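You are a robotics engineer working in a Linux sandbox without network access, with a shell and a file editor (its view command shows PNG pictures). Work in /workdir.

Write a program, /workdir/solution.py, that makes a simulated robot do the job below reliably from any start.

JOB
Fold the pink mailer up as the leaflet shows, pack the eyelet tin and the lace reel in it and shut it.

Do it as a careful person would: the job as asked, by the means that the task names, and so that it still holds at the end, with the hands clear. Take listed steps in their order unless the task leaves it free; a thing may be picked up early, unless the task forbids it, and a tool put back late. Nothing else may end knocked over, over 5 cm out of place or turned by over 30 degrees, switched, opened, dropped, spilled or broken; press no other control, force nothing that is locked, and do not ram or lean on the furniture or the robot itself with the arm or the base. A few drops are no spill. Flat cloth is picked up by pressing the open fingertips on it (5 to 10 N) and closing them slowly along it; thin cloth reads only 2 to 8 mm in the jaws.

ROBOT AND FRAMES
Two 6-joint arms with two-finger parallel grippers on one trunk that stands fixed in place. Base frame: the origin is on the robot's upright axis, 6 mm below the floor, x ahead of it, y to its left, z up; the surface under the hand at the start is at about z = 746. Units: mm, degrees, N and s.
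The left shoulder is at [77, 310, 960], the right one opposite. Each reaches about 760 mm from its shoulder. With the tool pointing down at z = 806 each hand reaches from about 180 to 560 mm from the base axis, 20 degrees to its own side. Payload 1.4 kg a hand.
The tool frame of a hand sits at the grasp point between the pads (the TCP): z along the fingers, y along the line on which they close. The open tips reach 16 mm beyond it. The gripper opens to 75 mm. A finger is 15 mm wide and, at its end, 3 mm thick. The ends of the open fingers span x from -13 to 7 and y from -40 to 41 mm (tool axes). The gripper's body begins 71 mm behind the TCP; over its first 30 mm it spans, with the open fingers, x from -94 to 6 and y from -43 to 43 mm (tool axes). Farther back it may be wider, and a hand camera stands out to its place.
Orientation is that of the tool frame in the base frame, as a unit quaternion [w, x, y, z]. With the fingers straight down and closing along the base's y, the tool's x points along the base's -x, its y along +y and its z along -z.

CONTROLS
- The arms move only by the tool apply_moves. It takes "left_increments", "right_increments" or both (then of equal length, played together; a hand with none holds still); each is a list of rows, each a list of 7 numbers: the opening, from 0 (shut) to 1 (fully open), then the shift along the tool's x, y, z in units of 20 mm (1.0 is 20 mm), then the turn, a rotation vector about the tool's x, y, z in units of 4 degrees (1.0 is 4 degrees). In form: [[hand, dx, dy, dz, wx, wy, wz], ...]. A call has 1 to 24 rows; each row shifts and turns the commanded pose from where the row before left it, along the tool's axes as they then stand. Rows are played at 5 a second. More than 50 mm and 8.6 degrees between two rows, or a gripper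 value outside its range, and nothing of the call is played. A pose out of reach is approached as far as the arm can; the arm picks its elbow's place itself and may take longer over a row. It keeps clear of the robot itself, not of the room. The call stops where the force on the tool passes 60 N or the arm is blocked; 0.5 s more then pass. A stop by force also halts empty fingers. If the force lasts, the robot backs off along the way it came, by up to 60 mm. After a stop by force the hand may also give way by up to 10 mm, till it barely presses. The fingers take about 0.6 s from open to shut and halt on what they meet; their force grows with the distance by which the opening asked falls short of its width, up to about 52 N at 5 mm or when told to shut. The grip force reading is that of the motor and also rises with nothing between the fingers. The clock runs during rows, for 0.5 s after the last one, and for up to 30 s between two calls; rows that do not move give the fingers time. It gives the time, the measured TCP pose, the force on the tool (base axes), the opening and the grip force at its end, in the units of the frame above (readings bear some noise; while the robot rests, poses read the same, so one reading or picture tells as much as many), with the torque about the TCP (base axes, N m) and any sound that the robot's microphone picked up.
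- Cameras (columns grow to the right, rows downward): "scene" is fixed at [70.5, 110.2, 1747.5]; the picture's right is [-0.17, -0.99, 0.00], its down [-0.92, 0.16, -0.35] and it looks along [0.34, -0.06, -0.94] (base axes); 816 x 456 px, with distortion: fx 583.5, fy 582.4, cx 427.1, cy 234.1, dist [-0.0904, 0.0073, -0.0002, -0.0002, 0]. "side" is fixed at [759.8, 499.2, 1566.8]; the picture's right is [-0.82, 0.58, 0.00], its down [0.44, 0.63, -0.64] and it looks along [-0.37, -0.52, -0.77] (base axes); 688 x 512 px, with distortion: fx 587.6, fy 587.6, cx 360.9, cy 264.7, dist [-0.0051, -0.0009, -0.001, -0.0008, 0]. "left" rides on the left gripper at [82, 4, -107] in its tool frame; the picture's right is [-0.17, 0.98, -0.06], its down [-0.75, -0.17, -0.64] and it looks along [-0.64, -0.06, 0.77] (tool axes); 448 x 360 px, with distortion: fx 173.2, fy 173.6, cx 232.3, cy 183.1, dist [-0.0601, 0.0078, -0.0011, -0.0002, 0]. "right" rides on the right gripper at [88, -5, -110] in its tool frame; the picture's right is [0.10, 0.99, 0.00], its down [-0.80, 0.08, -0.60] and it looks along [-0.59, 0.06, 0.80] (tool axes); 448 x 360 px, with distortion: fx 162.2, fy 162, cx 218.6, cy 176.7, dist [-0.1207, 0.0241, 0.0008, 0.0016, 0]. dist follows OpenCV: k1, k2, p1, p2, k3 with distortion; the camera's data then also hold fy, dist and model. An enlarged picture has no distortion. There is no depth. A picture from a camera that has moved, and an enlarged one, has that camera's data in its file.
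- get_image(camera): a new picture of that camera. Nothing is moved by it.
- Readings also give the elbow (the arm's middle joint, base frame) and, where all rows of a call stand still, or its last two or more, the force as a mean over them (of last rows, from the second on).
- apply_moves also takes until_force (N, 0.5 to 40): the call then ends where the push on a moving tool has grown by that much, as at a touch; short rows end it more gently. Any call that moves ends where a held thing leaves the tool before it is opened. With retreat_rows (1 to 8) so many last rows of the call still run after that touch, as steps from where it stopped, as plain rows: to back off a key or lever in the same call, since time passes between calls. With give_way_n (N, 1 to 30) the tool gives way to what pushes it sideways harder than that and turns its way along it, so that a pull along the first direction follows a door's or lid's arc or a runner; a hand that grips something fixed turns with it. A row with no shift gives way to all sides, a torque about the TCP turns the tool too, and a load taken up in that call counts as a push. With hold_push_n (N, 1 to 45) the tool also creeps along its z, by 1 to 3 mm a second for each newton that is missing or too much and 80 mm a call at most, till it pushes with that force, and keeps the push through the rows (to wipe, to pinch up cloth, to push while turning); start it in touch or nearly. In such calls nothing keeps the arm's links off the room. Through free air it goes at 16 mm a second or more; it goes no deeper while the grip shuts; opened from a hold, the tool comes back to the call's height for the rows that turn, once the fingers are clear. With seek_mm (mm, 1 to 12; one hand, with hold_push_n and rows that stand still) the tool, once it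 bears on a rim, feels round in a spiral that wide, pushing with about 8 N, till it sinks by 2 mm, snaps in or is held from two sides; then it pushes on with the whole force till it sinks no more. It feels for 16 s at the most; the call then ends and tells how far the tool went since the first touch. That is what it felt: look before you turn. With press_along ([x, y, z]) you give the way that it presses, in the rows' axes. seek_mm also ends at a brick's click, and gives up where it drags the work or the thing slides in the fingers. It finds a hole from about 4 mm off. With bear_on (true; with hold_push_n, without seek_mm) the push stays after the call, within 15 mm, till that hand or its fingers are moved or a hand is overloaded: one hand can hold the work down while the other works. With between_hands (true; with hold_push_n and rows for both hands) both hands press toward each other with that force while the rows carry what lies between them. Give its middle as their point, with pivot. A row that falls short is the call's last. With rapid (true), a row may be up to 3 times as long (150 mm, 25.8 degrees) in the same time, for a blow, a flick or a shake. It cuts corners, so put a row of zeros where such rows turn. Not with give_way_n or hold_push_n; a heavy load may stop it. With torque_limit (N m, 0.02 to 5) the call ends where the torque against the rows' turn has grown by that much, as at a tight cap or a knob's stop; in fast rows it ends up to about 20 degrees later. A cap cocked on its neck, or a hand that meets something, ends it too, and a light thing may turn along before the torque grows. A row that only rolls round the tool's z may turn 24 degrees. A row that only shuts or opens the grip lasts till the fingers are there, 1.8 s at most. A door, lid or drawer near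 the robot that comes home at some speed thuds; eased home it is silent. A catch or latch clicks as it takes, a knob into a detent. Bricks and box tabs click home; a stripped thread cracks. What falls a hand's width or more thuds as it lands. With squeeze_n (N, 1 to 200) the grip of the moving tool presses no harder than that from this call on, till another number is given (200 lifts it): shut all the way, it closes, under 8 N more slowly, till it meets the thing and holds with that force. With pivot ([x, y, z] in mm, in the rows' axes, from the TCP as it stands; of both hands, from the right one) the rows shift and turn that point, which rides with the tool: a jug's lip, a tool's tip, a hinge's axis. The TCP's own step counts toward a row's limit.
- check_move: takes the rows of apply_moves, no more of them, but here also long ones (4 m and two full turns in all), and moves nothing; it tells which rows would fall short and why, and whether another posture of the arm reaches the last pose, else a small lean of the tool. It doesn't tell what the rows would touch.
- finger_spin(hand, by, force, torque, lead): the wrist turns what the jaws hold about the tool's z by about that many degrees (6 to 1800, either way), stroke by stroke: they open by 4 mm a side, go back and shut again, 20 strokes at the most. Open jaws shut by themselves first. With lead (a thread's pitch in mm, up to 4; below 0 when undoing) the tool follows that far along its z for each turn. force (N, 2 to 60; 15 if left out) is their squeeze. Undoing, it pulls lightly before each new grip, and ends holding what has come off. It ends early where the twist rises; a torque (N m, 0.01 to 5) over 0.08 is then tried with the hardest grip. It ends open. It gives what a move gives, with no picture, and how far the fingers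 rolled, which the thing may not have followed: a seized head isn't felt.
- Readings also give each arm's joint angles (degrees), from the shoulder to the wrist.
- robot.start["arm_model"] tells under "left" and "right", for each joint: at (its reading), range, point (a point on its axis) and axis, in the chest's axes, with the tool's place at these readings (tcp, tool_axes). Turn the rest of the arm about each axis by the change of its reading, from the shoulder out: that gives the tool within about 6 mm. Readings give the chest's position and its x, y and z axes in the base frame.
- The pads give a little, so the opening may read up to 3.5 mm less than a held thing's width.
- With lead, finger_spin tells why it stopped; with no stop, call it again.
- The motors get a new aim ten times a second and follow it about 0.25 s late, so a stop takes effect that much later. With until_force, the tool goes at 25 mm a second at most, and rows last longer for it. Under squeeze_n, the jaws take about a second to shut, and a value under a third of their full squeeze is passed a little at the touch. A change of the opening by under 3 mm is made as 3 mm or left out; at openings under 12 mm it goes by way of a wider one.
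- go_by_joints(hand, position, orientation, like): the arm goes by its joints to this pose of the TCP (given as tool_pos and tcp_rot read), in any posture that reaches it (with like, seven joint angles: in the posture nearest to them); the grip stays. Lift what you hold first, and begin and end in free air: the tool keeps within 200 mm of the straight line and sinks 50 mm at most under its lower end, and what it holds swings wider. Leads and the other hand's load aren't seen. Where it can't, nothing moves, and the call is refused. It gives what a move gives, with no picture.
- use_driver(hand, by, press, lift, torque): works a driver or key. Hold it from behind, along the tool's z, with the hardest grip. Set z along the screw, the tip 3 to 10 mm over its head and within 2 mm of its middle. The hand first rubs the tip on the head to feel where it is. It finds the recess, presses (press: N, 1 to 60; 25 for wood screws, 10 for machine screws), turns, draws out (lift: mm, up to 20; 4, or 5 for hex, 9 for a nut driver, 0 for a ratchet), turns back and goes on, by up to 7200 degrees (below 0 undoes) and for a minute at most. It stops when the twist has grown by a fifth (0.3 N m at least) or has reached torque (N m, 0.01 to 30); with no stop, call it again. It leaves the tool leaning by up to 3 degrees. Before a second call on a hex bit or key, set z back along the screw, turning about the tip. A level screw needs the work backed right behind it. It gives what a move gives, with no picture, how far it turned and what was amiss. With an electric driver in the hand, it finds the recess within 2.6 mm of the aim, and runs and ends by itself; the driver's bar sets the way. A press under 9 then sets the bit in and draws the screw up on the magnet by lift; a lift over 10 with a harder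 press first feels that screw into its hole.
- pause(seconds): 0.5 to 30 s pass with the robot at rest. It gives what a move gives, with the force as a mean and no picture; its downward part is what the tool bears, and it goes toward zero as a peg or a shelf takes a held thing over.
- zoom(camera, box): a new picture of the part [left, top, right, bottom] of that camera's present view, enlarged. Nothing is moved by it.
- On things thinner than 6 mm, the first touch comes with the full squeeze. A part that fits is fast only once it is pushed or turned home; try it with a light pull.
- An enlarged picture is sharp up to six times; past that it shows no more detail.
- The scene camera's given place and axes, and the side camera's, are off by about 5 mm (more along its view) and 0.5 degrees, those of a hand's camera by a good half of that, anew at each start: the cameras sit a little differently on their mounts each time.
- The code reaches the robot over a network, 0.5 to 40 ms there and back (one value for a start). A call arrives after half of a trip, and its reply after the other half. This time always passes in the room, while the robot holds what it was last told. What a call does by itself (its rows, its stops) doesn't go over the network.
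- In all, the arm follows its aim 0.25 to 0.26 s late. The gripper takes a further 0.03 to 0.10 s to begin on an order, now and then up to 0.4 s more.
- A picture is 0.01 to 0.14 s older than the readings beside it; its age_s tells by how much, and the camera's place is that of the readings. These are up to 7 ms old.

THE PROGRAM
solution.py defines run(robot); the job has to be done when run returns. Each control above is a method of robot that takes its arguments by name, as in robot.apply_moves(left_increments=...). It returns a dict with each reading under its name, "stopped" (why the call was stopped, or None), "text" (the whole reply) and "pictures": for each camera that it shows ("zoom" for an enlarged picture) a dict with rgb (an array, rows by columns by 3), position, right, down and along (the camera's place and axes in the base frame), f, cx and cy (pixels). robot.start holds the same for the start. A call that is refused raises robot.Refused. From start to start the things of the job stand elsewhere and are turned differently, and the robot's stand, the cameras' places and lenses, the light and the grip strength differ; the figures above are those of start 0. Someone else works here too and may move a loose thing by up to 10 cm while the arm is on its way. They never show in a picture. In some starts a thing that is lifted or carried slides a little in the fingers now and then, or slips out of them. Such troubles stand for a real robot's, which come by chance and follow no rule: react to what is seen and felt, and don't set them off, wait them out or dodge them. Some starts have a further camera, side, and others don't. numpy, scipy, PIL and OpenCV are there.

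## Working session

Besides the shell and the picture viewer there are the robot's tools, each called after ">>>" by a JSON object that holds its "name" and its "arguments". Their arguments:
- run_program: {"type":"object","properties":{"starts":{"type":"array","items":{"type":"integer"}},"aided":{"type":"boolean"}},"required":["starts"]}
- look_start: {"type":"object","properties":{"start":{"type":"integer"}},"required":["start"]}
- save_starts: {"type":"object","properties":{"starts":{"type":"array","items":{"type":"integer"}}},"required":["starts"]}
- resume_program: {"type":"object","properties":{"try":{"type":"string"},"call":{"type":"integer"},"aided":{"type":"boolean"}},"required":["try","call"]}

Start 0 reads:
t: 0.0
left_tool_pos: [267.3, 457.7, 955.6]
left_tcp_rot: [-0.003, -0.003, 1.0, 0.006]
left_contact_force: [-0.1, 0.6, 0.0]
left_torque: [0.03, 0.01, -0.05]
left_gripper_width: 74.9
left_finger_force: 0.0
left_joint angles: [-31.7, 5.6, 0.0, 104.3, 70.0, 90.8, -31.3]
left_elbow: [98.9, 324.0, 1223.0]
right_tool_pos: [350.7, -180.1, 957.4]
right_tcp_rot: [0.0, 0.0, 1.0, 0.004]
right_contact_force: [0.3, -0.6, 0.1]
right_torque: [-0.02, -0.03, -0.01]
right_gripper_width: 74.9
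right_finger_force: 0.0
right_joint angles: [19.5, 18.4, 0.0, 88.3, 73.2, 89.5, 19.5]
right_elbow: [156.9, -266.1, 1210.9]
chest position: [0.0, 0.0, 960.1]
chest axes: [[1.0, -0.0003, 0.0], [0.0003, 1.0, 0.0], [0.0, 0.0, 1.0]]
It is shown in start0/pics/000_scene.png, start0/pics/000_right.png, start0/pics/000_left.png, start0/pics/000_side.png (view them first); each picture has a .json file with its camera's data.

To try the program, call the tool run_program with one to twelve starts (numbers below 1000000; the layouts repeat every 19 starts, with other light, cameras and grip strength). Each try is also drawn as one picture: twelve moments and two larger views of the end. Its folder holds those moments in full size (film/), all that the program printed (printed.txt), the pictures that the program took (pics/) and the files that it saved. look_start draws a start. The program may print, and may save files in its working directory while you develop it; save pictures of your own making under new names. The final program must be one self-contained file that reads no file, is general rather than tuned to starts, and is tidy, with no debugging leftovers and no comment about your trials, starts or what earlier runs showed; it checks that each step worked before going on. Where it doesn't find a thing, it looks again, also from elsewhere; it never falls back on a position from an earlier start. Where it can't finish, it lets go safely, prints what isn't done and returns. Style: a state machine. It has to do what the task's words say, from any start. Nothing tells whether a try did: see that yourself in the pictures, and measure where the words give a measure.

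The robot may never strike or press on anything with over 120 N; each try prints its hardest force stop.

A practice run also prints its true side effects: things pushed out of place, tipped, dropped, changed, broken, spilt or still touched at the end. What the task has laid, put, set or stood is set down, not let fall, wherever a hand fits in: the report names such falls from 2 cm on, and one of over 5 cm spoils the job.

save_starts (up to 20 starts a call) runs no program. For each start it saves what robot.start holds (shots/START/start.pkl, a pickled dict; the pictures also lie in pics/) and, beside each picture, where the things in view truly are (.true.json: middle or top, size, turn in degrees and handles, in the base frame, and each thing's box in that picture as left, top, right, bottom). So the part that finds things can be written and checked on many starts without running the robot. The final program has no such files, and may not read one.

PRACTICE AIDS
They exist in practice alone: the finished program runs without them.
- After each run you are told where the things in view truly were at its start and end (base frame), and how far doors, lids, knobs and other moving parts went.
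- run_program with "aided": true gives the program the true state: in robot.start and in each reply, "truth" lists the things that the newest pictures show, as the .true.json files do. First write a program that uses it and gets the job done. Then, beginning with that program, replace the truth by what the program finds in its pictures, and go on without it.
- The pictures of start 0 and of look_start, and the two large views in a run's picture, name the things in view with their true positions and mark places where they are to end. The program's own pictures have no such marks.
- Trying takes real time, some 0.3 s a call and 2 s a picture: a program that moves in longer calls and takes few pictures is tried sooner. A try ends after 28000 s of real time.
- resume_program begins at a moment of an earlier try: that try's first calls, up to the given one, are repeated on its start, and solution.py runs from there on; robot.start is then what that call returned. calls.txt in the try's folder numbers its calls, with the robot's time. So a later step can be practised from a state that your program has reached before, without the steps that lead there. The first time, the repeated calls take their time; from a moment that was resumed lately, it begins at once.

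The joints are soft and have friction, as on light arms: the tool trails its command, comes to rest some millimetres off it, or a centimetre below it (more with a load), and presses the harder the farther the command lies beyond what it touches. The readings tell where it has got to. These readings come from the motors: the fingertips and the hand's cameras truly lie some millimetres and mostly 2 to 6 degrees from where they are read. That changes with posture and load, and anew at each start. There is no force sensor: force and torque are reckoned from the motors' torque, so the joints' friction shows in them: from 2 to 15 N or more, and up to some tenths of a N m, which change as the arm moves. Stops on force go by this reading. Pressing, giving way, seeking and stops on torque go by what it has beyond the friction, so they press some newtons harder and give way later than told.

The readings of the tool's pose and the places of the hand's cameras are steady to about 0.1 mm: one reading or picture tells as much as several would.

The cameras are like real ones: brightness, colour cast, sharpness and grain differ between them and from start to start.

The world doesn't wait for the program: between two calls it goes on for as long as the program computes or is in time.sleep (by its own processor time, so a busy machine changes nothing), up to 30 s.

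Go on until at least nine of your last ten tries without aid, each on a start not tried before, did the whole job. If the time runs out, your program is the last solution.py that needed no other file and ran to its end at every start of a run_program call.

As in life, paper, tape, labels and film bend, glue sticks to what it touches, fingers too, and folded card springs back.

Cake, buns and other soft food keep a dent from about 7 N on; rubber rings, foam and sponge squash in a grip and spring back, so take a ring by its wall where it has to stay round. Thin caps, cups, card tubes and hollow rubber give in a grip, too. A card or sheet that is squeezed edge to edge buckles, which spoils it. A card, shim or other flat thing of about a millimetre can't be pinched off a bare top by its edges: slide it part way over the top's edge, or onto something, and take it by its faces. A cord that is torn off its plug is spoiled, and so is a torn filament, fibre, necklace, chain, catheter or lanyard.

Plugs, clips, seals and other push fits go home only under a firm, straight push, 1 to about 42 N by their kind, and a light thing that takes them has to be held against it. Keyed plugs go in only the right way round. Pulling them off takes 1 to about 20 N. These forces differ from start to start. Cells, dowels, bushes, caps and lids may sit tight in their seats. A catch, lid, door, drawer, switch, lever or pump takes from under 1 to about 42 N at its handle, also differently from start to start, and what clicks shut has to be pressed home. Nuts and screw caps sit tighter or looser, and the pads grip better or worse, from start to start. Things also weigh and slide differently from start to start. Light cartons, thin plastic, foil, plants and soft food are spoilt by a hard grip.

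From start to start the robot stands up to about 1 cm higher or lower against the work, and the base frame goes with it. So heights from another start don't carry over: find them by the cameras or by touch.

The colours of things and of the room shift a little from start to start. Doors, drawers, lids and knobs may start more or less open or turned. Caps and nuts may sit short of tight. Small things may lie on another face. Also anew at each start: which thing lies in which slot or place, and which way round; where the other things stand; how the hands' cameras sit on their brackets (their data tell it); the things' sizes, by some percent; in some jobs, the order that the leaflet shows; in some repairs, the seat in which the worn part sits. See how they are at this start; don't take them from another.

```bash
cd /workdir && ls -laR . | head -60 && cat start0/pics/*.json; nproc; python3 -V
```

```text
.:
total 16
drwxr-xr-x  4 agent agent 4096 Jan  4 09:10 .
drwxr-xr-x 22 root  root  4096 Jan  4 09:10 ..
drwxr-xr-x  2 agent agent 4096 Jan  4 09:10 pics
drwxr-xr-x  3 agent agent 4096 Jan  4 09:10 start0

./pics:
total 8
drwxr-xr-x 2 agent agent 4096 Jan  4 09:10 .
drwxr-xr-x 4 agent agent 4096 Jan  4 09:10 ..

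./start0:
total 12
drwxr-xr-x 3 agent agent 4096 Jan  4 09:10 .
drwxr-xr-x 4 agent agent 4096 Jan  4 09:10 ..
drwxr-xr-x 2 agent agent 4096 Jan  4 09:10 pics

./start0/pics:
total 1524
drwxr-xr-x 2 agent agent   4096 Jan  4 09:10 .
drwxr-xr-x 3 agent agent   4096 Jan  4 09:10 ..
-rw-r--r-- 1 agent agent    277 Jan  1  1970 000_left.json
-rw-r--r-- 1 agent agent 253371 Jan  1  1970 000_left.png
-rw-r--r-- 1 agent agent    275 Jan  1  1970 000_right.json
-rw-r--r-- 1 agent agent 227018 Jan  1  1970 000_right.png
-rw-r--r-- 1 agent agent    275 Jan  1  1970 000_scene.json
-rw-r--r-- 1 agent agent 533054 Jan  1  1970 000_scene.png
-rw-r--r-- 1 agent agent    275 Jan  1  1970 000_side.json
-rw-r--r-- 1 agent agent 513461 Jan  1  1970 000_side.png
{"position": [186.3, 458.8, 1063.6], "right": [0.1578, 0.9845, 0.0759], "down": [0.7551, -0.1698, 0.6332], "along": [0.6364, -0.0426, -0.7703], "f": 173.2, "cx": 232.3, "cy": 183.1, "fy": 173.6, "dist": [-0.0601, 0.0078, -0.0011, -0.0002, 0], "model": "radial", "age_s": 0.095}{"position": [263.4, -186.1, 1066.0], "right": [-0.1058, 0.9944, 0.0114], "down": [0.7959, 0.0777, 0.6004], "along": [0.5961, 0.0726, -0.7996], "f": 162.2, "cx": 218.6, "cy": 176.7, "fy": 162.0, "dist": [-0.1207, 0.0241, 0.0008, 0.0016, 0], "model": "radial", "age_s": 0.095}{"position": [70.5, 110.2, 1747.5], "right": [-0.1675, -0.9859, 0.0], "down": [-0.9237, 0.157, -0.3496], "along": [0.3446, -0.0586, -0.9369], "f": 583.5, "cx": 427.1, "cy": 234.1, "fy": 582.4, "dist": [-0.0904, 0.0073, -0.0002, -0.0002, 0], "model": "radial", "age_s": 0.091}{"position": [759.8, 499.2, 1566.8], "right": [-0.8169, 0.5767, 0.0], "down": [0.4448, 0.6301, -0.6365], "along": [-0.3671, -0.5199, -0.7713], "f": 587.6, "cx": 360.9, "cy": 264.7, "fy": 587.6, "dist": [-0.0051, -0.0009, -0.001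, -0.0008, 0], "model": "radial", "age_s": 0.09}2
Python 3.13.15
```

View /workdir/start0/pics/000_scene.png

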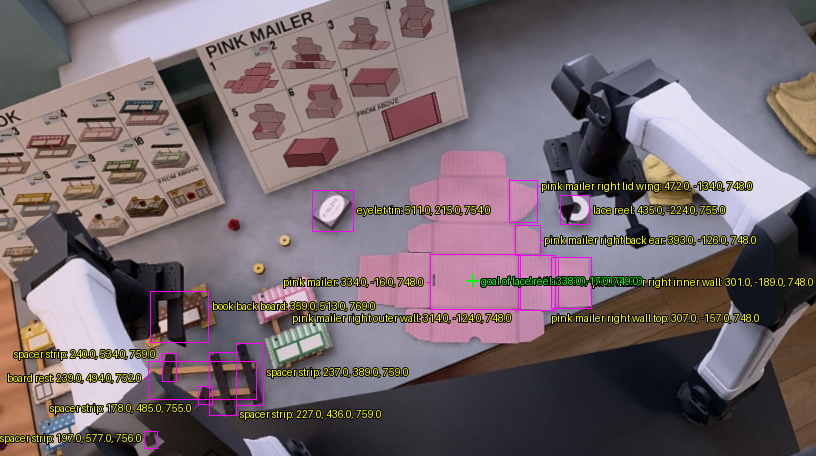

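View /workdir/start0/pics/000_side.png

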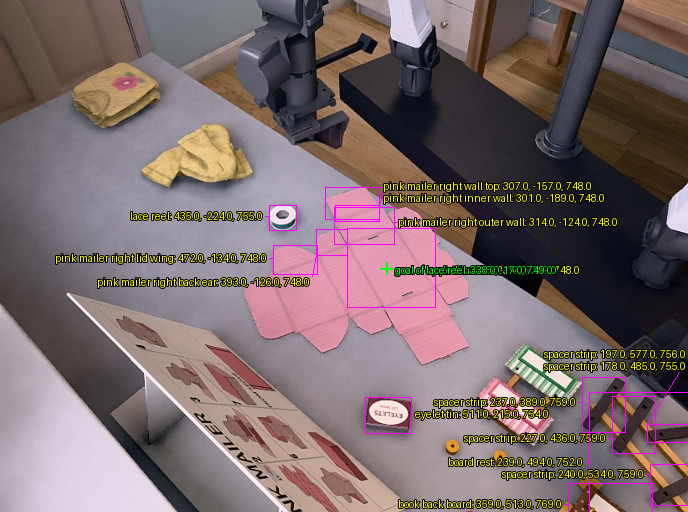

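View /workdir/start0/pics/000_right.png

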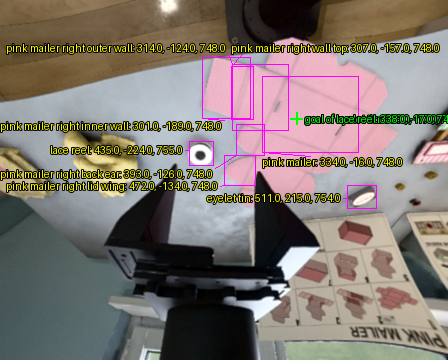

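View /workdir/start0/pics/000_left.png

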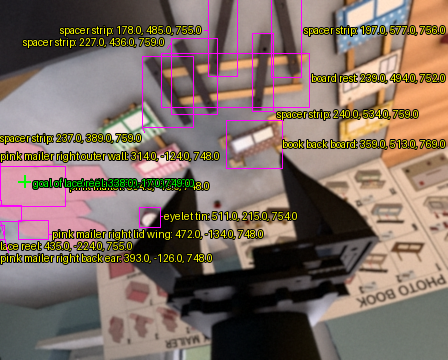

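>>> {"name": "save_starts", "arguments": {"starts": [0,1,2,3,4,5,6,7,8,9,10,11,12,13,14,15,16,17,18]}}

```text
shots/0: start.pkl, pics/000_scene.true.json, pics/000_right.true.json, pics/000_left.true.json, pics/000_side.true.json
shots/1: start.pkl, pics/000_scene.true.json, pics/000_right.true.json, pics/000_left.true.json, pics/000_side.true.json
shots/2: start.pkl, pics/000_scene.true.json, pics/000_right.true.json, pics/000_left.true.json, pics/000_side.true.json
shots/3: start.pkl, pics/000_scene.true.json, pics/000_right.true.json, pics/000_left.true.json, pics/000_side.true.json
shots/4: start.pkl, pics/000_scene.true.json, pics/000_right.true.json, pics/000_left.true.json, pics/000_side.true.json
shots/5: start.pkl, pics/000_scene.true.json, pics/000_right.true.json, pics/000_left.true.json, pics/000_side.true.json
shots/6: start.pkl, pics/000_scene.true.json, pics/000_right.true.json, pics/000_left.true.json, pics/000_side.true.json
shots/7: start.pkl, pics/000_scene.true.json, pics/000_right.true.json, pics/000_left.true.json, pics/000_side.true.json
shots/8: start.pkl, pics/000_scene.true.json, pics/000_right.true.json, pics/000_left.true.json, pics/000_side.true.json
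shots/9: start.pkl, pics/000_scene.true.json, pics/000_right.true.json, pics/000_left.true.json, pics/000_side.true.json
shots/10: start.pkl, pics/000_scene.true.json, pics/000_right.true.json, pics/000_left.true.json, pics/000_side.true.json
shots/11: start.pkl, pics/000_scene.true.json, pics/000_right.true.json, pics/000_left.true.json, pics/000_side.true.json
shots/12: start.pkl, pics/000_scene.true.json, pics/000_right.true.json, pics/000_left.true.json, pics/000_side.true.json
shots/13: start.pkl, pics/000_scene.true.json, pics/000_right.true.json, pics/000_left.true.json, pics/000_side.true.json
shots/14: start.pkl, pics/000_scene.true.json, pics/000_right.true.json, pics/000_left.true.json, pics/000_side.true.json
shots/15: start.pkl, pics/000_scene.true.json, pics/000_right.true.json, pics/000_left.true.json, pics/000_side.true.json
shots/16: start.pkl, pics/000_scene.true.json, pics/000_right.true.json, pics/000_left.true.json, pics/000_side.true.json
shots/17: start.pkl, pics/000_scene.true.json, pics/000_right.true.json, pics/000_left.true.json, pics/000_side.true.json
shots/18: start.pkl, pics/000_scene.true.json, pics/000_right.true.json, pics/000_left.true.json, pics/000_side.true.json
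```

```bash
cd /workdir && cat > solution.py <<'E'
import numpy as np, pickle
from PIL import Image
def run(robot):
    s=robot.start
    print(s.keys()); print(s['text'])
    print(s.get('truth'))
    print(s['arm_model'])
    print([a for a in dir(robot) if not a.startswith('_')])
    for i,b in enumerate([[190,0,480,200],[200,30,340,110],[320,0,460,80],[220,70,360,150],[330,55,470,145],[250,115,390,195],[350,140,600,350],[350,240,480,350],[470,240,600,350],[400,140,550,260]]):
        r=robot.zoom(camera='scene',box=b)
        print(r['text'], r['pictures']['zoom']['rgb'].shape)
    r=robot.zoom(camera='side',box=[230,170,490,380])
E
```

```text
(no output)
```

>>> {"name": "run_program", "arguments": {"starts": [0], "aided": true}}

```text
start 0: the program ran to its end; ended at 1 s after 11 calls; force stops 0; side effects: none; picture: runs/002_start0/film.png
truly, at the start (base frame, mm): pink mailer middle [334.0, -16.0, 748.0], turned -101.0 degrees; eyelet tin middle [511.0, 215.0, 754.0], turned -42.0 degrees; pink mailer inside top [338.0, -17.0, 749.0], turned -101.0 degrees; lace reel middle [435.0, -224.0, 755.0], turned 5.0 degrees; spacer strip middle [227.0, 436.0, 759.0], turned 12.0 degrees; board rest middle [239.0, 494.0, 752.0], turned -6.0 degrees; spacer strip middle [240.0, 534.0, 759.0], turned -12.0 degrees; spacer strip middle [237.0, 389.0, 759.0], turned 12.0 degrees; pink mailer right inner wall middle [301.0, -189.0, 748.0], turned to -0.0 degrees (shut 90.0, open 0.0); pink mailer right wall top middle [307.0, -157.0, 748.0], turned to -0.0 degrees (shut 90.0, open 0.0); spacer strip middle [178.0, 485.0, 755.0], turned -26.0 degrees; pink mailer right back ear middle [393.0, -126.0, 748.0], turned to 0.0 degrees (shut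 90.0, open 0.0); pink mailer right outer wall middle [314.0, -124.0, 748.0], turned to -0.0 degrees (shut 90.0, open 0.0); book back board middle [359.0, 513.0, 769.0], turned -78.0 degrees; spacer strip middle [197.0, 577.0, 756.0], turned 12.0 degrees; pink mailer right lid wing middle [472.0, -134.0, 748.0], turned to 0.0 degrees (shut 90.0, open 0.0)
truly, at the end (base frame, mm): pink mailer middle [334.0, -16.0, 748.0], turned -101.0 degrees; eyelet tin middle [511.0, 215.0, 754.0], turned -42.0 degrees; pink mailer inside top [338.0, -17.0, 749.0], turned -101.0 degrees; lace reel middle [435.0, -224.0, 755.0], turned 5.0 degrees; spacer strip middle [227.0, 436.0, 759.0], turned 12.0 degrees; board rest middle [239.0, 494.0, 752.0], turned -6.0 degrees; spacer strip middle [240.0, 534.0, 759.0], turned -12.0 degrees; spacer strip middle [237.0, 389.0, 759.0], turned 12.0 degrees; pink mailer right inner wall middle [301.0, -189.0, 748.0], turned to -0.0 degrees (shut 90.0, open 0.0); pink mailer right wall top middle [307.0, -157.0, 748.0], turned to -0.0 degrees (shut 90.0, open 0.0); spacer strip middle [178.0, 485.0, 755.0], turned -26.0 degrees; pink mailer right back ear middle [393.0, -126.0, 748.0], turned to 0.0 degrees (shut 90.0, open 0.0); pink mailer right outer wall middle [314.0, -124.0, 748.0], turned to -0.0 degrees (shut 90.0, open 0.0); book back board middle [359.0, 513.0, 769.0], turned -78.0 degrees; spacer strip middle [197.0, 577.0, 756.0], turned 12.0 degrees; pink mailer right lid wing middle [472.0, -134.0, 748.0], turned to 0.0 degrees (shut 90.0, open 0.0)
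truly, parts that move: pink mailer right inner wall turns from 90 (shut) to 0 (open) degrees: -0 at the start, -0 to -0 on the way, -0 at the end; pink mailer right wall top turns from 90 (shut) to 0 (open) degrees: -0 at the start, -0 to -0 on the way, -0 at the end; pink mailer right back ear turns from 90 (shut) to 0 (open) degrees: 0 at the start, 0 to 0 on the way, 0 at the end; pink mailer right outer wall turns from 90 (shut) to 0 (open) degrees: -0 at the start, -0 to -0 on the way, -0 at the end; pink mailer right lid wing turns from 90 (shut) to 0 (open) degrees: 0 at the start, 0 to 0 on the way, 0 at the end
re': [359.0, 513.0, 769.0], 'size': [105.0, 56.0, 45.0], 'yaw': -78.0, 'tilt': 0, 'foot_top_z': [746.0, 791.0]}, {'name': 'spacer strip', 'centre': [197.0, 577.0, 756.0], 'size': [105.0, 15.0, 4.0], 'yaw': 12.0, 'tilt': 8, 'foot_top_z': [746.0, 765.0]}, {'name': 'pink mailer right lid wing', 'centre': [472.0, -134.0, 748.0], 'handles': [[477.0, -157.0, 748.0]], 'moves': 'turns', 'axis': [-0.98, 0.19, 0.0], 'pivot': [475.0, -112.0, 748.0], 'now': 0.0, 'shut_open': [90.0, 0.0]}]
{'left': {'at': [-31.73, 5.6, 0.0, 104.35, 69.97, 90.81, -31.27], 'range': [[-148.0, 173.0], [-88.0, 118.0], [0.0, 0.0], [2.0, 175.0], [-88.0, 88.0], [2.0, 178.0], [-118.0, 118.0]], 'point': [[60.0, 300.0, -40.9], [77.0, 310.5, 0.0], [77.0, 310.5, 0.0], [98.9, 324.0, 262.7], [312.2, 455.9, 235.6], [345.9, 476.8, 161.6], [312.1, 456.5, 126.3]], 'axis': [[0.0, 0.0, -1.0], [-0.526, 0.8505, 0.0], [0.0, 0.0, 0.0], [-0.526, 0.8505, 0.0], [-0.526, 0.8505, 0.0], [0.8505, 0.526, 0.0014], [0.0062, -0.0128, 0.9999]], 'slides': [False, False, False, False, False, False, False], 'tcp': [267.2, 457.8, -4.4], 'tool_axes': [[-1.0, -0.008, 0.0061], [-0.008, 0.9999, 0.0129], [-0.0062, 0.0128, -0.9999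]]}, 'right': {'at': [19.49, 18.38, 0.0, 88.3, 73.17, 89.48, 19.53], 'range': [[-148.0, 173.0], [-88.0, 118.0], [0.0, 0.0], [2.0, 175.0], [-88.0, 88.0], [2.0, 178.0], [-118.0, 118.0]], 'point': [[60.0, -300.0, -40.9], [78.8, -293.3, 0.0], [78.8, -293.3, 0.0], [157.3, -265.5, 250.5], [394.8, -181.5, 237.7], [432.2, -168.2, 163.8], [395.0, -181.1, 128.4]], 'axis': [[0.0, 0.0, 1.0], [-0.3337, 0.9427, 0.0], [0.0, 0.0, 0.0], [-0.3337, 0.9427, 0.0], [-0.3337, 0.9427, 0.0], [-0.9427, -0.3337, -0.0028], [-0.0004, 0.0095, -1.0]], 'slides': [False, False, False, False, False, False, False], 'tcp': [350.9, -179.8, -2.5], 'tool_axes': [[-1.0, 0.0005, 0.0004], [0.0005, 1.0, 0.0095], [-0.0004, 0.0095, -1.0]]}}
['Refused', 'start']
2.18 times; it has an f, cx and cy of its own (453, 816, 3)
5.35 times; it has an f, cx and cy of its own (453, 816, 3)
5.43 times; it has an f, cx and cy of its own (453, 816, 3)
5.45 times; it has an f, cx and cy of its own (453, 816, 3)
4.92 times; it has an f, cx and cy of its own (453, 816, 3)
5.55 times; it has an f, cx and cy of its own (453, 816, 3)
2.13 times; it has an f, cx and cy of its own (453, 816, 3)
4.09 times; it has an f, cx and cy of its own (453, 816, 3)
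4.06 times; it has an f, cx and cy of its own (453, 816, 3)
3.74 times; it has an f, cx and cy of its own (453, 816, 3)
```

```bash
cd /workdir && ls -R runs | head -60; cat runs/002_start0/printed.txt | head -c 9000; echo; cat shots/1/pics/000_scene.true.json
```

```text
runs:
002_start0

runs/002_start0:
calls.txt
film
film.png
pics
printed.txt
solution.py

runs/002_start0/film:
00_0s.png
01_0s.png
02_0s.png
03_0s.png
04_0s.png
05_0s.png
06_1s.png
07_1s.png
08_1s.png
09_1s.png
10_1s.png
11_1s.png

runs/002_start0/pics:
000_left.json
000_left.png
000_right.json
000_right.png
000_scene.json
000_scene.png
000_side.json
000_side.png
001_zoom.json
001_zoom.png
002_zoom.json
002_zoom.png
003_zoom.json
003_zoom.png
004_zoom.json
004_zoom.png
005_zoom.json
005_zoom.png
006_zoom.json
006_zoom.png
007_zoom.json
007_zoom.png
008_zoom.json
008_zoom.png
009_zoom.json
009_zoom.png
010_zoom.json
010_zoom.png
011_zoom.json
011_zoom.png
dict_keys(['stopped', 'text', 't', 'left_tool_pos', 'left_tcp_rot', 'left_contact_force', 'left_torque', 'left_gripper_width', 'left_finger_force', 'left_joint angles', 'left_elbow', 'right_tool_pos', 'right_tcp_rot', 'right_contact_force', 'right_torque', 'right_gripper_width', 'right_finger_force', 'right_joint angles', 'right_elbow', 'chest position', 'chest axes', 'truth', 'pictures', 'arm_model'])
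t: 0.0
left_tool_pos: [267.3, 457.7, 955.6]
left_tcp_rot: [-0.003, -0.003, 1.0, 0.006]
left_contact_force: [-0.1, 0.6, 0.0]
left_torque: [0.03, 0.01, -0.05]
left_gripper_width: 74.9
left_finger_force: 0.0
left_joint angles: [-31.7, 5.6, 0.0, 104.3, 70.0, 90.8, -31.3]
left_elbow: [98.9, 324.0, 1223.0]
right_tool_pos: [350.7, -180.1, 957.4]
right_tcp_rot: [0.0, 0.0, 1.0, 0.004]
right_contact_force: [0.3, -0.6, 0.1]
right_torque: [-0.02, -0.03, -0.01]
right_gripper_width: 74.9
right_finger_force: 0.0
right_joint angles: [19.5, 18.4, 0.0, 88.3, 73.2, 89.5, 19.5]
right_elbow: [156.9, -266.1, 1210.9]
chest position: [0.0, 0.0, 960.1]
chest axes: [[1.0, -0.0003, 0.0], [0.0003, 1.0, 0.0], [0.0, 0.0, 1.0]]
[{'name': 'pink mailer', 'centre': [334.0, -16.0, 748.0], 'size': [156.0, 98.0, 3.0], 'yaw': -101.0, 'tilt': 0, 'foot_top_z': [746.0, 749.0]}, {'name': 'eyelet tin', 'centre': [511.0, 215.0, 754.0], 'size': [65.0, 45.0, 16.0], 'yaw': -42.0, 'tilt': 0, 'foot_top_z': [746.0, 763.0]}, {'name': 'pink mailer inside', 'top': [338.0, -17.0, 749.0], 'size': [112.0, 71.0], 'yaw': -101.0}, {'name': 'lace reel', 'centre': [435.0, -224.0, 755.0], 'size': [51.0, 48.0, 18.0], 'yaw': 5.0, 'tilt': 0, 'foot_top_z': [746.0, 764.0]}, {'name': 'spacer strip', 'centre': [227.0, 436.0, 759.0], 'size': [105.0, 15.0, 4.0], 'yaw': 12.0, 'tilt': 0, 'foot_top_z': [757.0, 761.0]}, {'name': 'board rest', 'centre': [239.0, 494.0, 752.0], 'size': [52.0, 225.0, 11.0], 'yaw': -6.0, 'tilt': 0, 'foot_top_z': [746.0, 757.0]}, {'name': 'spacer strip', 'centre': [240.0, 534.0, 759.0], 'size': [105.0, 15.0, 4.0], 'yaw': -12.0, 'tilt': 0, 'foot_top_z': [757.0, 761.0]}, {'name': 'spacer strip', 'centre': [237.0, 389.0, 759.0], 'size': [105.0, 15.0, 4.0], 'yaw': 12.0, 'tilt': 0, 'foot_top_z': [757.0, 761.0]}, {'name':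 'pink mailer right inner wall', 'centre': [301.0, -189.0, 748.0], 'handles': [[297.0, -211.0, 748.0]], 'moves': 'turns', 'axis': [-0.98, 0.19, 0.0], 'pivot': [307.0, -160.0, 748.0], 'now': -0.0, 'shut_open': [90.0, 0.0]}, {'name': 'pink mailer right wall top', 'centre': [307.0, -157.0, 748.0], 'moves': 'turns', 'axis': [-0.98, 0.19, 0.0], 'pivot': [308.0, -153.0, 748.0], 'now': -0.0, 'shut_open': [90.0, 0.0]}, {'name': 'spacer strip', 'centre': [178.0, 485.0, 755.0], 'size': [105.0, 15.0, 4.0], 'yaw': -26.0, 'tilt': 7, 'foot_top_z': [746.0, 763.0]}, {'name': 'pink mailer right back ear', 'centre': [393.0, -126.0, 748.0], 'handles': [[386.0, -140.0, 748.0]], 'moves': 'turns', 'axis': [-0.98, 0.19, 0.0], 'pivot': [399.0, -105.0, 748.0], 'now': 0.0, 'shut_open': [90.0, 0.0]}, {'name': 'pink mailer right outer wall', 'centre': [314.0, -124.0, 748.0], 'moves': 'turns', 'axis': [-0.98, 0.19, 0.0], 'pivot': [320.0, -93.0, 748.0], 'now': -0.0, 'shut_open': [90.0, 0.0]}, {'name': 'book back board', 'centre': [359.0, 513.0, 769.0], 'size': [105.0, 56.0, 45.0], 'yaw': -78.0, 'tilt': 0, 'foot_top_z': [746.0, 791.0]}, {'name': 'spacer strip', 'centre': [197.0, 577.0, 756.0], 'size': [105.0, 15.0, 4.0], 'yaw': 12.0, 'tilt': 8, 'foot_top_z': [746.0, 765.0]}, {'name': 'pink mailer right lid wing', 'centre': [472.0, -134.0, 748.0], 'handles': [[477.0, -157.0, 748.0]], 'moves': 'turns', 'axis': [-0.98, 0.19, 0.0], 'pivot': [475.0, -112.0, 748.0], 'now': 0.0, 'shut_open': [90.0, 0.0]}]
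{'left': {'at': [-31.73, 5.6, 0.0, 104.35, 69.97, 90.81, -31.27], 'range': [[-148.0, 173.0], [-88.0, 118.0], [0.0, 0.0], [2.0, 175.0], [-88.0, 88.0], [2.0, 178.0], [-118.0, 118.0]], 'point': [[60.0, 300.0, -40.9], [77.0, 310.5, 0.0], [77.0, 310.5, 0.0], [98.9, 324.0, 262.7], [312.2, 455.9, 235.6], [345.9, 476.8, 161.6], [312.1, 456.5, 126.3]], 'axis': [[0.0, 0.0, -1.0], [-0.526, 0.8505, 0.0], [0.0, 0.0, 0.0], [-0.526, 0.8505, 0.0], [-0.526, 0.8505, 0.0], [0.8505, 0.526, 0.0014], [0.0062, -0.0128, 0.9999]], 'slides': [False, False, False, False, False, False, False], 'tcp': [267.2, 457.8, -4.4], 'tool_axes': [[-1.0, -0.008, 0.0061], [-0.008, 0.9999, 0.0129], [-0.0062, 0.0128, -0.9999]]}, 'right': {'at': [19.49, 18.38, 0.0, 88.3, 73.17, 89.48, 19.53], 'range': [[-148.0, 173.0], [-88.0, 118.0], [0.0, 0.0], [2.0, 175.0], [-88.0, 88.0], [2.0, 178.0], [-118.0, 118.0]], 'point': [[60.0, -300.0, -40.9], [78.8, -293.3, 0.0], [78.8, -293.3, 0.0], [157.3, -265.5, 250.5], [394.8, -181.5, 237.7], [432.2, -168.2, 163.8], [395.0, -181.1, 128.4]], 'axis': [[0.0, 0.0, 1.0], [-0.3337, 0.9427, 0.0], [0.0, 0.0, 0.0], [-0.3337, 0.9427, 0.0], [-0.3337, 0.9427, 0.0], [-0.9427, -0.3337, -0.0028], [-0.0004, 0.0095, -1.0]], 'slides': [False, False, False, False, False, False, False], 'tcp': [350.9, -179.8, -2.5], 'tool_axes': [[-1.0, 0.0005, 0.0004], [0.0005, 1.0, 0.0095], [-0.0004, 0.0095, -1.0]]}}
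['Refused', 'start']
2.18 times; it has an f, cx and cy of its own (453, 816, 3)
5.35 times; it has an f, cx and cy of its own (453, 816, 3)
5.43 times; it has an f, cx and cy of its own (453, 816, 3)
5.45 times; it has an f, cx and cy of its own (453, 816, 3)
4.92 times; it has an f, cx and cy of its own (453, 816, 3)
5.55 times; it has an f, cx and cy of its own (453, 816, 3)
2.13 times; it has an f, cx and cy of its own (453, 816, 3)
4.09 times; it has an f, cx and cy of its own (453, 816, 3)
4.06 times; it has an f, cx and cy of its own (453, 816, 3)
3.74 times; it has an f, cx and cy of its own (453, 816, 3)

{"time_s": 0.0, "things": [{"name": "pink mailer", "centre": [266.0, 50.0, 742.0], "size": [156.0, 98.0, 3.0], "yaw": -93.0, "tilt": 0, "foot_top_z": [741.0, 744.0], "box": [349, 237, 438, 319]}, {"name": "eyelet tin", "centre": [370.0, 323.0, 749.0], "size": [64.0, 45.0, 16.0], "yaw": -50.0, "tilt": 0, "foot_top_z": [741.0, 757.0], "box": [329, 144, 362, 169]}, {"name": "pink mailer inside", "top": [270.0, 50.0, 744.0], "size": [112.0, 71.0], "yaw": -93.0}, {"name": "lace reel", "centre": [392.0, -189.0, 750.0], "size": [55.0, 52.0, 19.0], "yaw": 140.0, "tilt": 0, "foot_top_z": [741.0, 760.0], "box": [511, 315, 543, 345]}, {"name": "pink mailer right outer wall", "centre": [261.0, -59.0, 742.0], "moves": "turns", "axis": [-1.0, 0.05, 0.0], "pivot": [263.0, -28.0, 742.0], "now": -0.0, "shut_open": [90.0, 0.0], "box": [403, 298, 452, 356]}, {"name": "pink mailer right wall top", "centre": [259.0, -92.0, 742.0], "moves": "turns", "axis": [-1.0, 0.05, 0.0], "pivot": [260.0, -89.0, 742.0], "now": -0.0, "shut_open": [90.0, 0.0], "box": [421, 328, 452, 356]}, {"name": "pink mailer right back ear", "centre": [340.0, -50.0, 742.0], "handles": [[335.0, -65.0, 742.0]], "moves":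 "turns", "axis": [-1.0, 0.05, 0.0], "pivot": [343.0, -28.0, 742.0], "now": 0.0, "shut_open": [90.0, 0.0]}, {"name": "pink mailer right inner wall", "centre": [258.0, -125.0, 742.0], "handles": [[257.0, -148.0, 742.0]], "moves": "turns", "axis": [-1.0, 0.05, 0.0], "pivot": [259.0, -96.0, 742.0], "now": -0.0, "shut_open": [90.0, 0.0], "box": [423, 332, 452, 381]}, {"name": "pink mailer left inner wall", "centre": [275.0, 226.0, 742.0], "handles": [[276.0, 248.0, 742.0]], "moves": "turns", "axis": [1.0, -0.05, 0.0], "pivot": [273.0, 196.0, 742.0], "now": -0.0, "shut_open": [90.0, 0.0], "box": [315, 195, 367, 241]}, {"name": "pink mailer right front ear", "centre": [184.0, -42.0, 742.0], "handles": [[187.0, -58.0, 742.0]], "moves": "turns", "axis": [-1.0, 0.05, 0.0], "pivot": [183.0, -21.0, 742.0], "now": -0.0, "shut_open": [90.0, 0.0], "box": [378, 337, 410, 361]}, {"name": "pink mailer left wall top", "centre": [273.0, 193.0, 742.0], "moves": "turns", "axis": [1.0, -0.05, 0.0], "pivot": [273.0, 189.0, 742.0], "now": -0.0, "shut_open": [90.0, 0.0], "box": [331, 214, 368, 243]}, {"name": "pink mailer left back ear", "centre": [349.0, 143.0, 742.0], "handles": [[346.0, 159.0, 742.0]], "moves": "turns", "axis": [1.0, -0.05, 0.0], "pivot": [350.0, 121.0, 742.0], "now": 0.0, "shut_open": [90.0, 0.0], "box": [378, 210, 412, 237]}, {"name": "pink mailer back wall", "centre": [346.0, 46.0, 742.0], "moves": "turns", "axis": [-0.05, -1.0, 0.0], "pivot": [315.0, 48.0, 742.0], "now": -0.0, "shut_open": [90.0, 0.0], "box": [389, 221, 438, 296]}, {"name": "pink mailer left outer wall", "centre": [272.0, 159.0, 742.0], "moves": "turns", "axis": [1.0, -0.05, 0.0], "pivot": [270.0, 129.0, 742.0], "now": -0.0, "shut_open": [90.0, 0.0], "box": [331, 216, 388, 267]}, {"name": "pink mailer front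 wall", "centre": [187.0, 54.0, 742.0], "moves": "turns", "axis": [0.05, 1.0, 0.0], "pivot": [217.0, 53.0, 742.0], "now": 0.0, "shut_open": [90.0, 0.0], "box": [328, 269, 391, 344]}, {"name": "pink mailer right lid wing", "centre": [419.0, -46.0, 742.0], "handles": [[427.0, -69.0, 742.0]], "moves": "turns", "axis": [-1.0, 0.05, 0.0], "pivot": [419.0, -24.0, 742.0], "now": 0.0, "shut_open": [90.0, 0.0]}]}
```

View /workdir/runs/002_start0/pics/001_zoom.png

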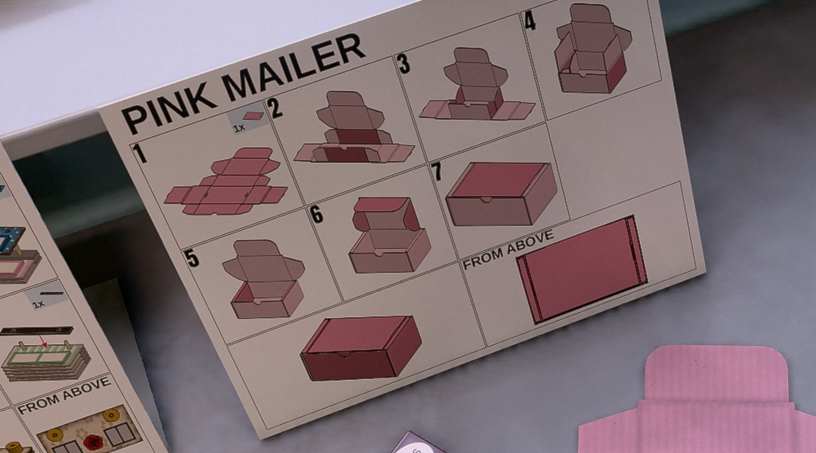

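View /workdir/runs/002_start0/pics/002_zoom.png

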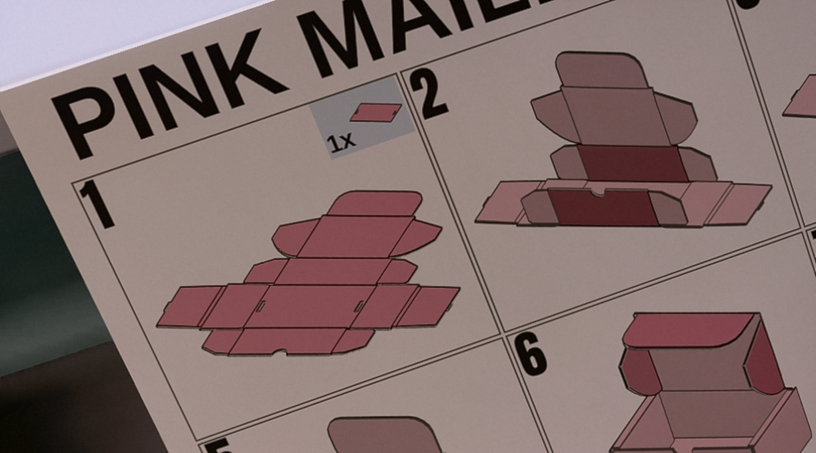

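View /workdir/runs/002_start0/pics/003_zoom.png

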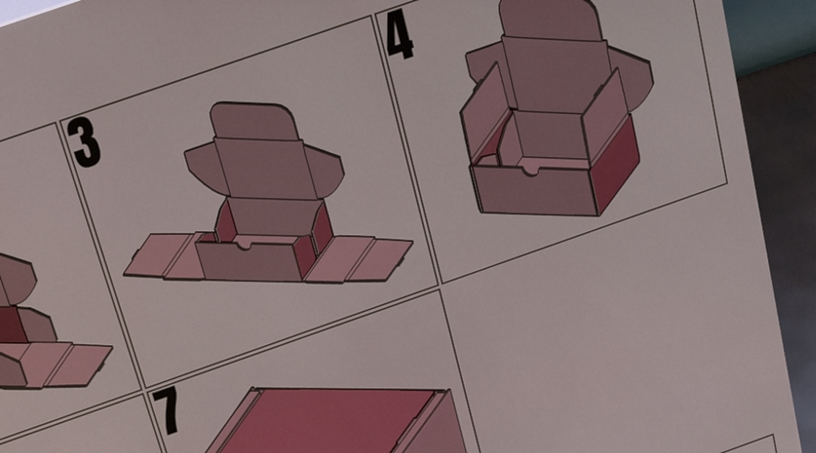

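View /workdir/runs/002_start0/pics/004_zoom.png

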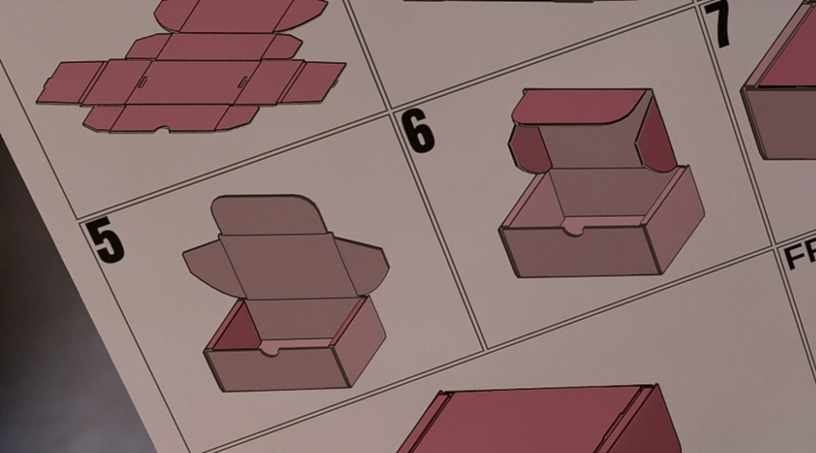

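View /workdir/runs/002_start0/pics/007_zoom.png

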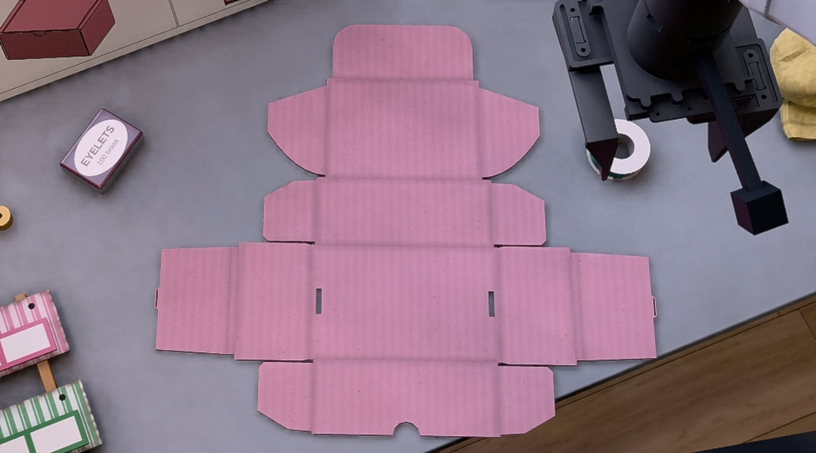

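View /workdir/runs/002_start0/pics/011_zoom.png

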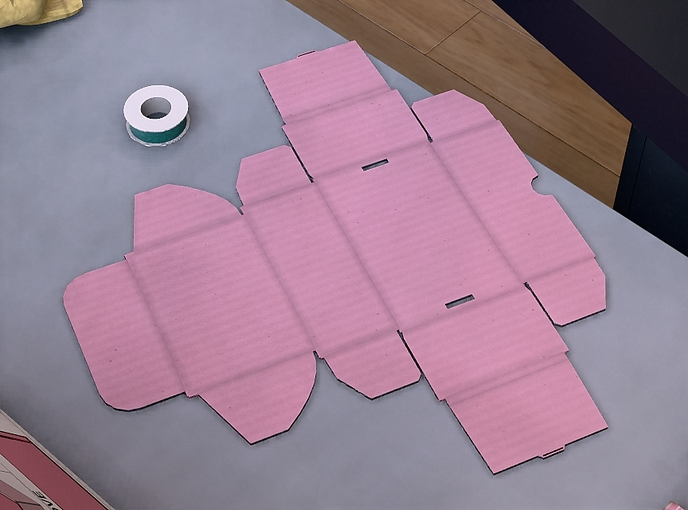

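```bash
cd /workdir && mkdir -p tools v && cat > tools/mont.py <<'E'
import sys
from PIL import Image, ImageDraw
def mont(files,out,cols=3,w=600,labels=None,crop=None):
    ims=[Image.open(f).convert('RGB') if isinstance(f,str) else f for f in files]
    if crop: ims=[i.crop(crop) for i in ims]
    ims=[i.resize((w,int(i.height*w/i.width)),Image.LANCZOS) for i in ims]
    h=max(i.height for i in ims); rows=(len(ims)+cols-1)//cols
    M=Image.new('RGB',(w*cols,h*rows))
    for k,i in enumerate(ims):
        M.paste(i,(k%cols*w,k//cols*h))
        d=ImageDraw.Draw(M); t=labels[k] if labels else (files[k].split('/')[-1] if isinstance(files[k],str) else str(k))
        d.rectangle([k%cols*w,k//cols*h,k%cols*w+6*len(t)+4,k//cols*h+12],fill='black'); d.text((k%cols*w+2,k//cols*h),t,fill='yellow')
    M.save(out)
if __name__=='__main__':
    mont(sys.argv[4:],sys.argv[1],int(sys.argv[2]),int(sys.argv[3]))
E
python3 - <<'E'
import sys; sys.path.insert(0,'tools')
from mont import mont
mont([f'shots/{i}/pics/000_scene.png' for i in range(19)],'v/all.png',4,500,[str(i) for i in range(19)])
import json,glob,pickle
for i in range(19):
    T={}
    for f in glob.glob(f'shots/{i}/pics/*.true.json'):
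        for t in json.load(open(f))['things']: T[t['name']]=t
    s=pickle.load(open(f'shots/{i}/start.pkl','rb'))
    print(i,[(T[n]['centre'],T[n]['size'],T[n]['yaw']) if n in T else None for n in ['pink mailer','eyelet tin','lace reel']], s['pictures']['scene']['position'], s['pictures']['scene']['rgb'].shape, list(s['pictures']))
E
pip list 2>/dev/null; free -g; which gcc g++ cc
```

```text
0 [([334.0, -16.0, 748.0], [156.0, 98.0, 3.0], -101.0), ([511.0, 215.0, 754.0], [65.0, 45.0, 16.0], -42.0), ([435.0, -224.0, 755.0], [51.0, 48.0, 18.0], 5.0)] [  70.5  110.2 1747.5] (456, 816, 3) ['scene', 'right', 'left', 'side']
1 [([266.0, 50.0, 742.0], [156.0, 98.0, 3.0], -93.0), ([370.0, 323.0, 749.0], [64.0, 45.0, 16.0], -50.0), ([392.0, -189.0, 750.0], [55.0, 52.0, 19.0], 140.0)] [ 144.5 -134.  1687.1] (456, 816, 3) ['scene', 'right', 'left', 'side']
2 [([381.0, -137.0, 743.0], [156.0, 98.0, 3.0], -97.0), ([517.0, 48.0, 750.0], [56.0, 39.0, 18.0], 59.0), ([427.0, -336.0, 750.0], [49.0, 46.0, 17.0], 111.0)] [ 331.1  177.2 1759.4] (456, 816, 3) ['scene', 'right', 'left', 'side']
3 [([363.0, -92.0, 744.0], [156.0, 98.0, 3.0], -91.0), ([591.0, 98.0, 752.0], [57.0, 40.0, 18.0], -33.0), ([594.0, -360.0, 751.0], [49.0, 46.0, 17.0], -3.0)] [ 134.4   94.5 1826.6] (456, 816, 3) ['scene', 'right', 'left', 'side']
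4 [([436.0, -11.0, 743.0], [156.0, 98.0, 3.0], -81.0), ([687.0, 296.0, 750.0], [58.0, 40.0, 16.0], -120.0), ([616.0, -177.0, 751.0], [52.0, 50.0, 18.0], -180.0)] [ 284.6  -70.5 1865.8] (456, 816, 3) ['scene', 'right', 'left', 'side']
5 [([234.0, 114.0, 734.0], [156.0, 98.0, 3.0], -90.0), ([370.0, 318.0, 741.0], [60.0, 42.0, 16.0], -57.0), ([479.0, 22.0, 741.0], [49.0, 47.0, 17.0], 160.0)] [ 114.6 -177.7 1801.1] (456, 816, 3) ['scene', 'right', 'left', 'side']
6 [([429.0, 142.0, 742.0], [156.0, 98.0, 3.0], -77.0), ([597.0, 7.0, 749.0], [63.0, 44.0, 17.0], 24.0), ([538.0, 385.0, 750.0], [54.0, 52.0, 19.0], 135.0)] [ 277.6  123.9 1871.8] (456, 816, 3) ['scene', 'right', 'left', 'side']
7 [([268.0, -76.0, 735.0], [156.0, 98.0, 3.0], -128.0), ([466.0, 153.0, 742.0], [59.0, 42.0, 17.0], 123.0), ([230.0, -335.0, 742.0], [50.0, 48.0, 17.0], -101.0)] [ 158.1  185.6 1804.6] (456, 816, 3) ['scene', 'right', 'left', 'side']
8 [([369.0, 134.0, 740.0], [156.0, 98.0, 3.0], -69.0), ([570.0, 6.0, 746.0], [62.0, 43.0, 16.0], -132.0), ([415.0, 370.0, 747.0], [50.0, 47.0, 17.0], 105.0)] [ 198.5   61.6 1868.9] (456, 816, 3) ['scene', 'right', 'left', 'side']
9 [([330.0, -178.0, 737.0], [156.0, 98.0, 3.0], -107.0), ([513.0, -26.0, 744.0], [60.0, 42.0, 17.0], 96.0), ([499.0, -405.0, 745.0], [52.0, 49.0, 18.0], -115.0)] [ 454.1    5.1 1811. ] (456, 816, 3) ['scene', 'right', 'left', 'side']
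10 [([471.0, 31.0, 738.0], [156.0, 98.0, 3.0], -86.0), ([659.0, 292.0, 745.0], [56.0, 39.0, 18.0], 55.0), ([635.0, -157.0, 745.0], [53.0, 50.0, 18.0], -143.0)] [ 150.5  158.  1834. ] (456, 816, 3) ['scene', 'right', 'left', 'side']
11 [([421.0, -40.0, 744.0], [156.0, 98.0, 3.0], -103.0), ([500.0, -251.0, 751.0], [62.0, 44.0, 18.0], -171.0), ([665.0, 130.0, 751.0], [50.0, 47.0, 17.0], 99.0)] [ 289.7 -165.5 1700.9] (456, 816, 3) ['scene', 'right', 'left', 'side']
12 [([338.0, -62.0, 732.0], [156.0, 98.0, 3.0], -134.0), ([591.0, 62.0, 738.0], [59.0, 41.0, 16.0], 179.0), ([296.0, -293.0, 740.0], [53.0, 51.0, 18.0], -140.0)] [  71.8   15.2 1805.9] (456, 816, 3) ['scene', 'right', 'left', 'side']
13 [([290.0, 125.0, 746.0], [156.0, 98.0, 3.0], -91.0), ([420.0, -139.0, 753.0], [63.0, 44.0, 17.0], 141.0), ([412.0, 330.0, 754.0], [53.0, 50.0, 18.0], 23.0)] [ 205.4  -71.2 1836.6] (456, 816, 3) ['scene', 'right', 'left', 'side']
14 [([324.0, 67.0, 738.0], [156.0, 98.0, 3.0], -96.0), ([473.0, -219.0, 746.0], [60.0, 42.0, 18.0], -71.0), ([494.0, 256.0, 745.0], [49.0, 46.0, 17.0], 87.0)] [ 237.3 -392.8 1740.7] (456, 816, 3) ['scene', 'right', 'left', 'side']
15 [([438.0, 26.0, 746.0], [156.0, 98.0, 3.0], -141.0), ([664.0, 92.0, 753.0], [61.0, 42.0, 17.0], -6.0), ([388.0, -167.0, 753.0], [48.0, 46.0, 17.0], 140.0)] [ 136.6   48.2 1654.2] (456, 816, 3) ['scene', 'right', 'left', 'side']
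16 [([435.0, -28.0, 736.0], [156.0, 98.0, 3.0], -73.0), ([622.0, 224.0, 742.0], [57.0, 40.0, 17.0], -160.0), ([619.0, -188.0, 744.0], [55.0, 52.0, 19.0], 49.0)] [ 216.4   60.8 1888. ] (456, 816, 3) ['scene', 'right', 'left', 'side']
17 [([390.0, 85.0, 742.0], [156.0, 98.0, 3.0], -95.0), ([589.0, 230.0, 749.0], [65.0, 45.0, 18.0], 172.0), ([491.0, -199.0, 750.0], [54.0, 51.0, 19.0], -46.0)] [ 258.1   39.6 1887.7] (456, 816, 3) ['scene', 'right', 'left', 'side']
18 [([304.0, 71.0, 734.0], [156.0, 98.0, 3.0], -125.0), ([524.0, 195.0, 742.0], [64.0, 45.0, 18.0], -126.0), ([372.0, -297.0, 742.0], [52.0, 49.0, 18.0], 16.0)] [  28.5  185.8 2128.2] (456, 816, 3) ['scene', 'right', 'left', 'side']
               total        used        free      shared  buff/cache   available
Mem:               3           0           3           0           0           3
Swap:              0           0           0which: no gcc in (/usr/local/sbin:/usr/local/bin:/usr/sbin:/usr/bin:/sbin:/bin)
which: no g++ in (/usr/local/sbin:/usr/local/bin:/usr/sbin:/usr/bin:/sbin:/bin)
which: no cc in (/usr/local/sbin:/usr/local/bin:/usr/sbin:/usr/bin:/sbin:/bin)
```

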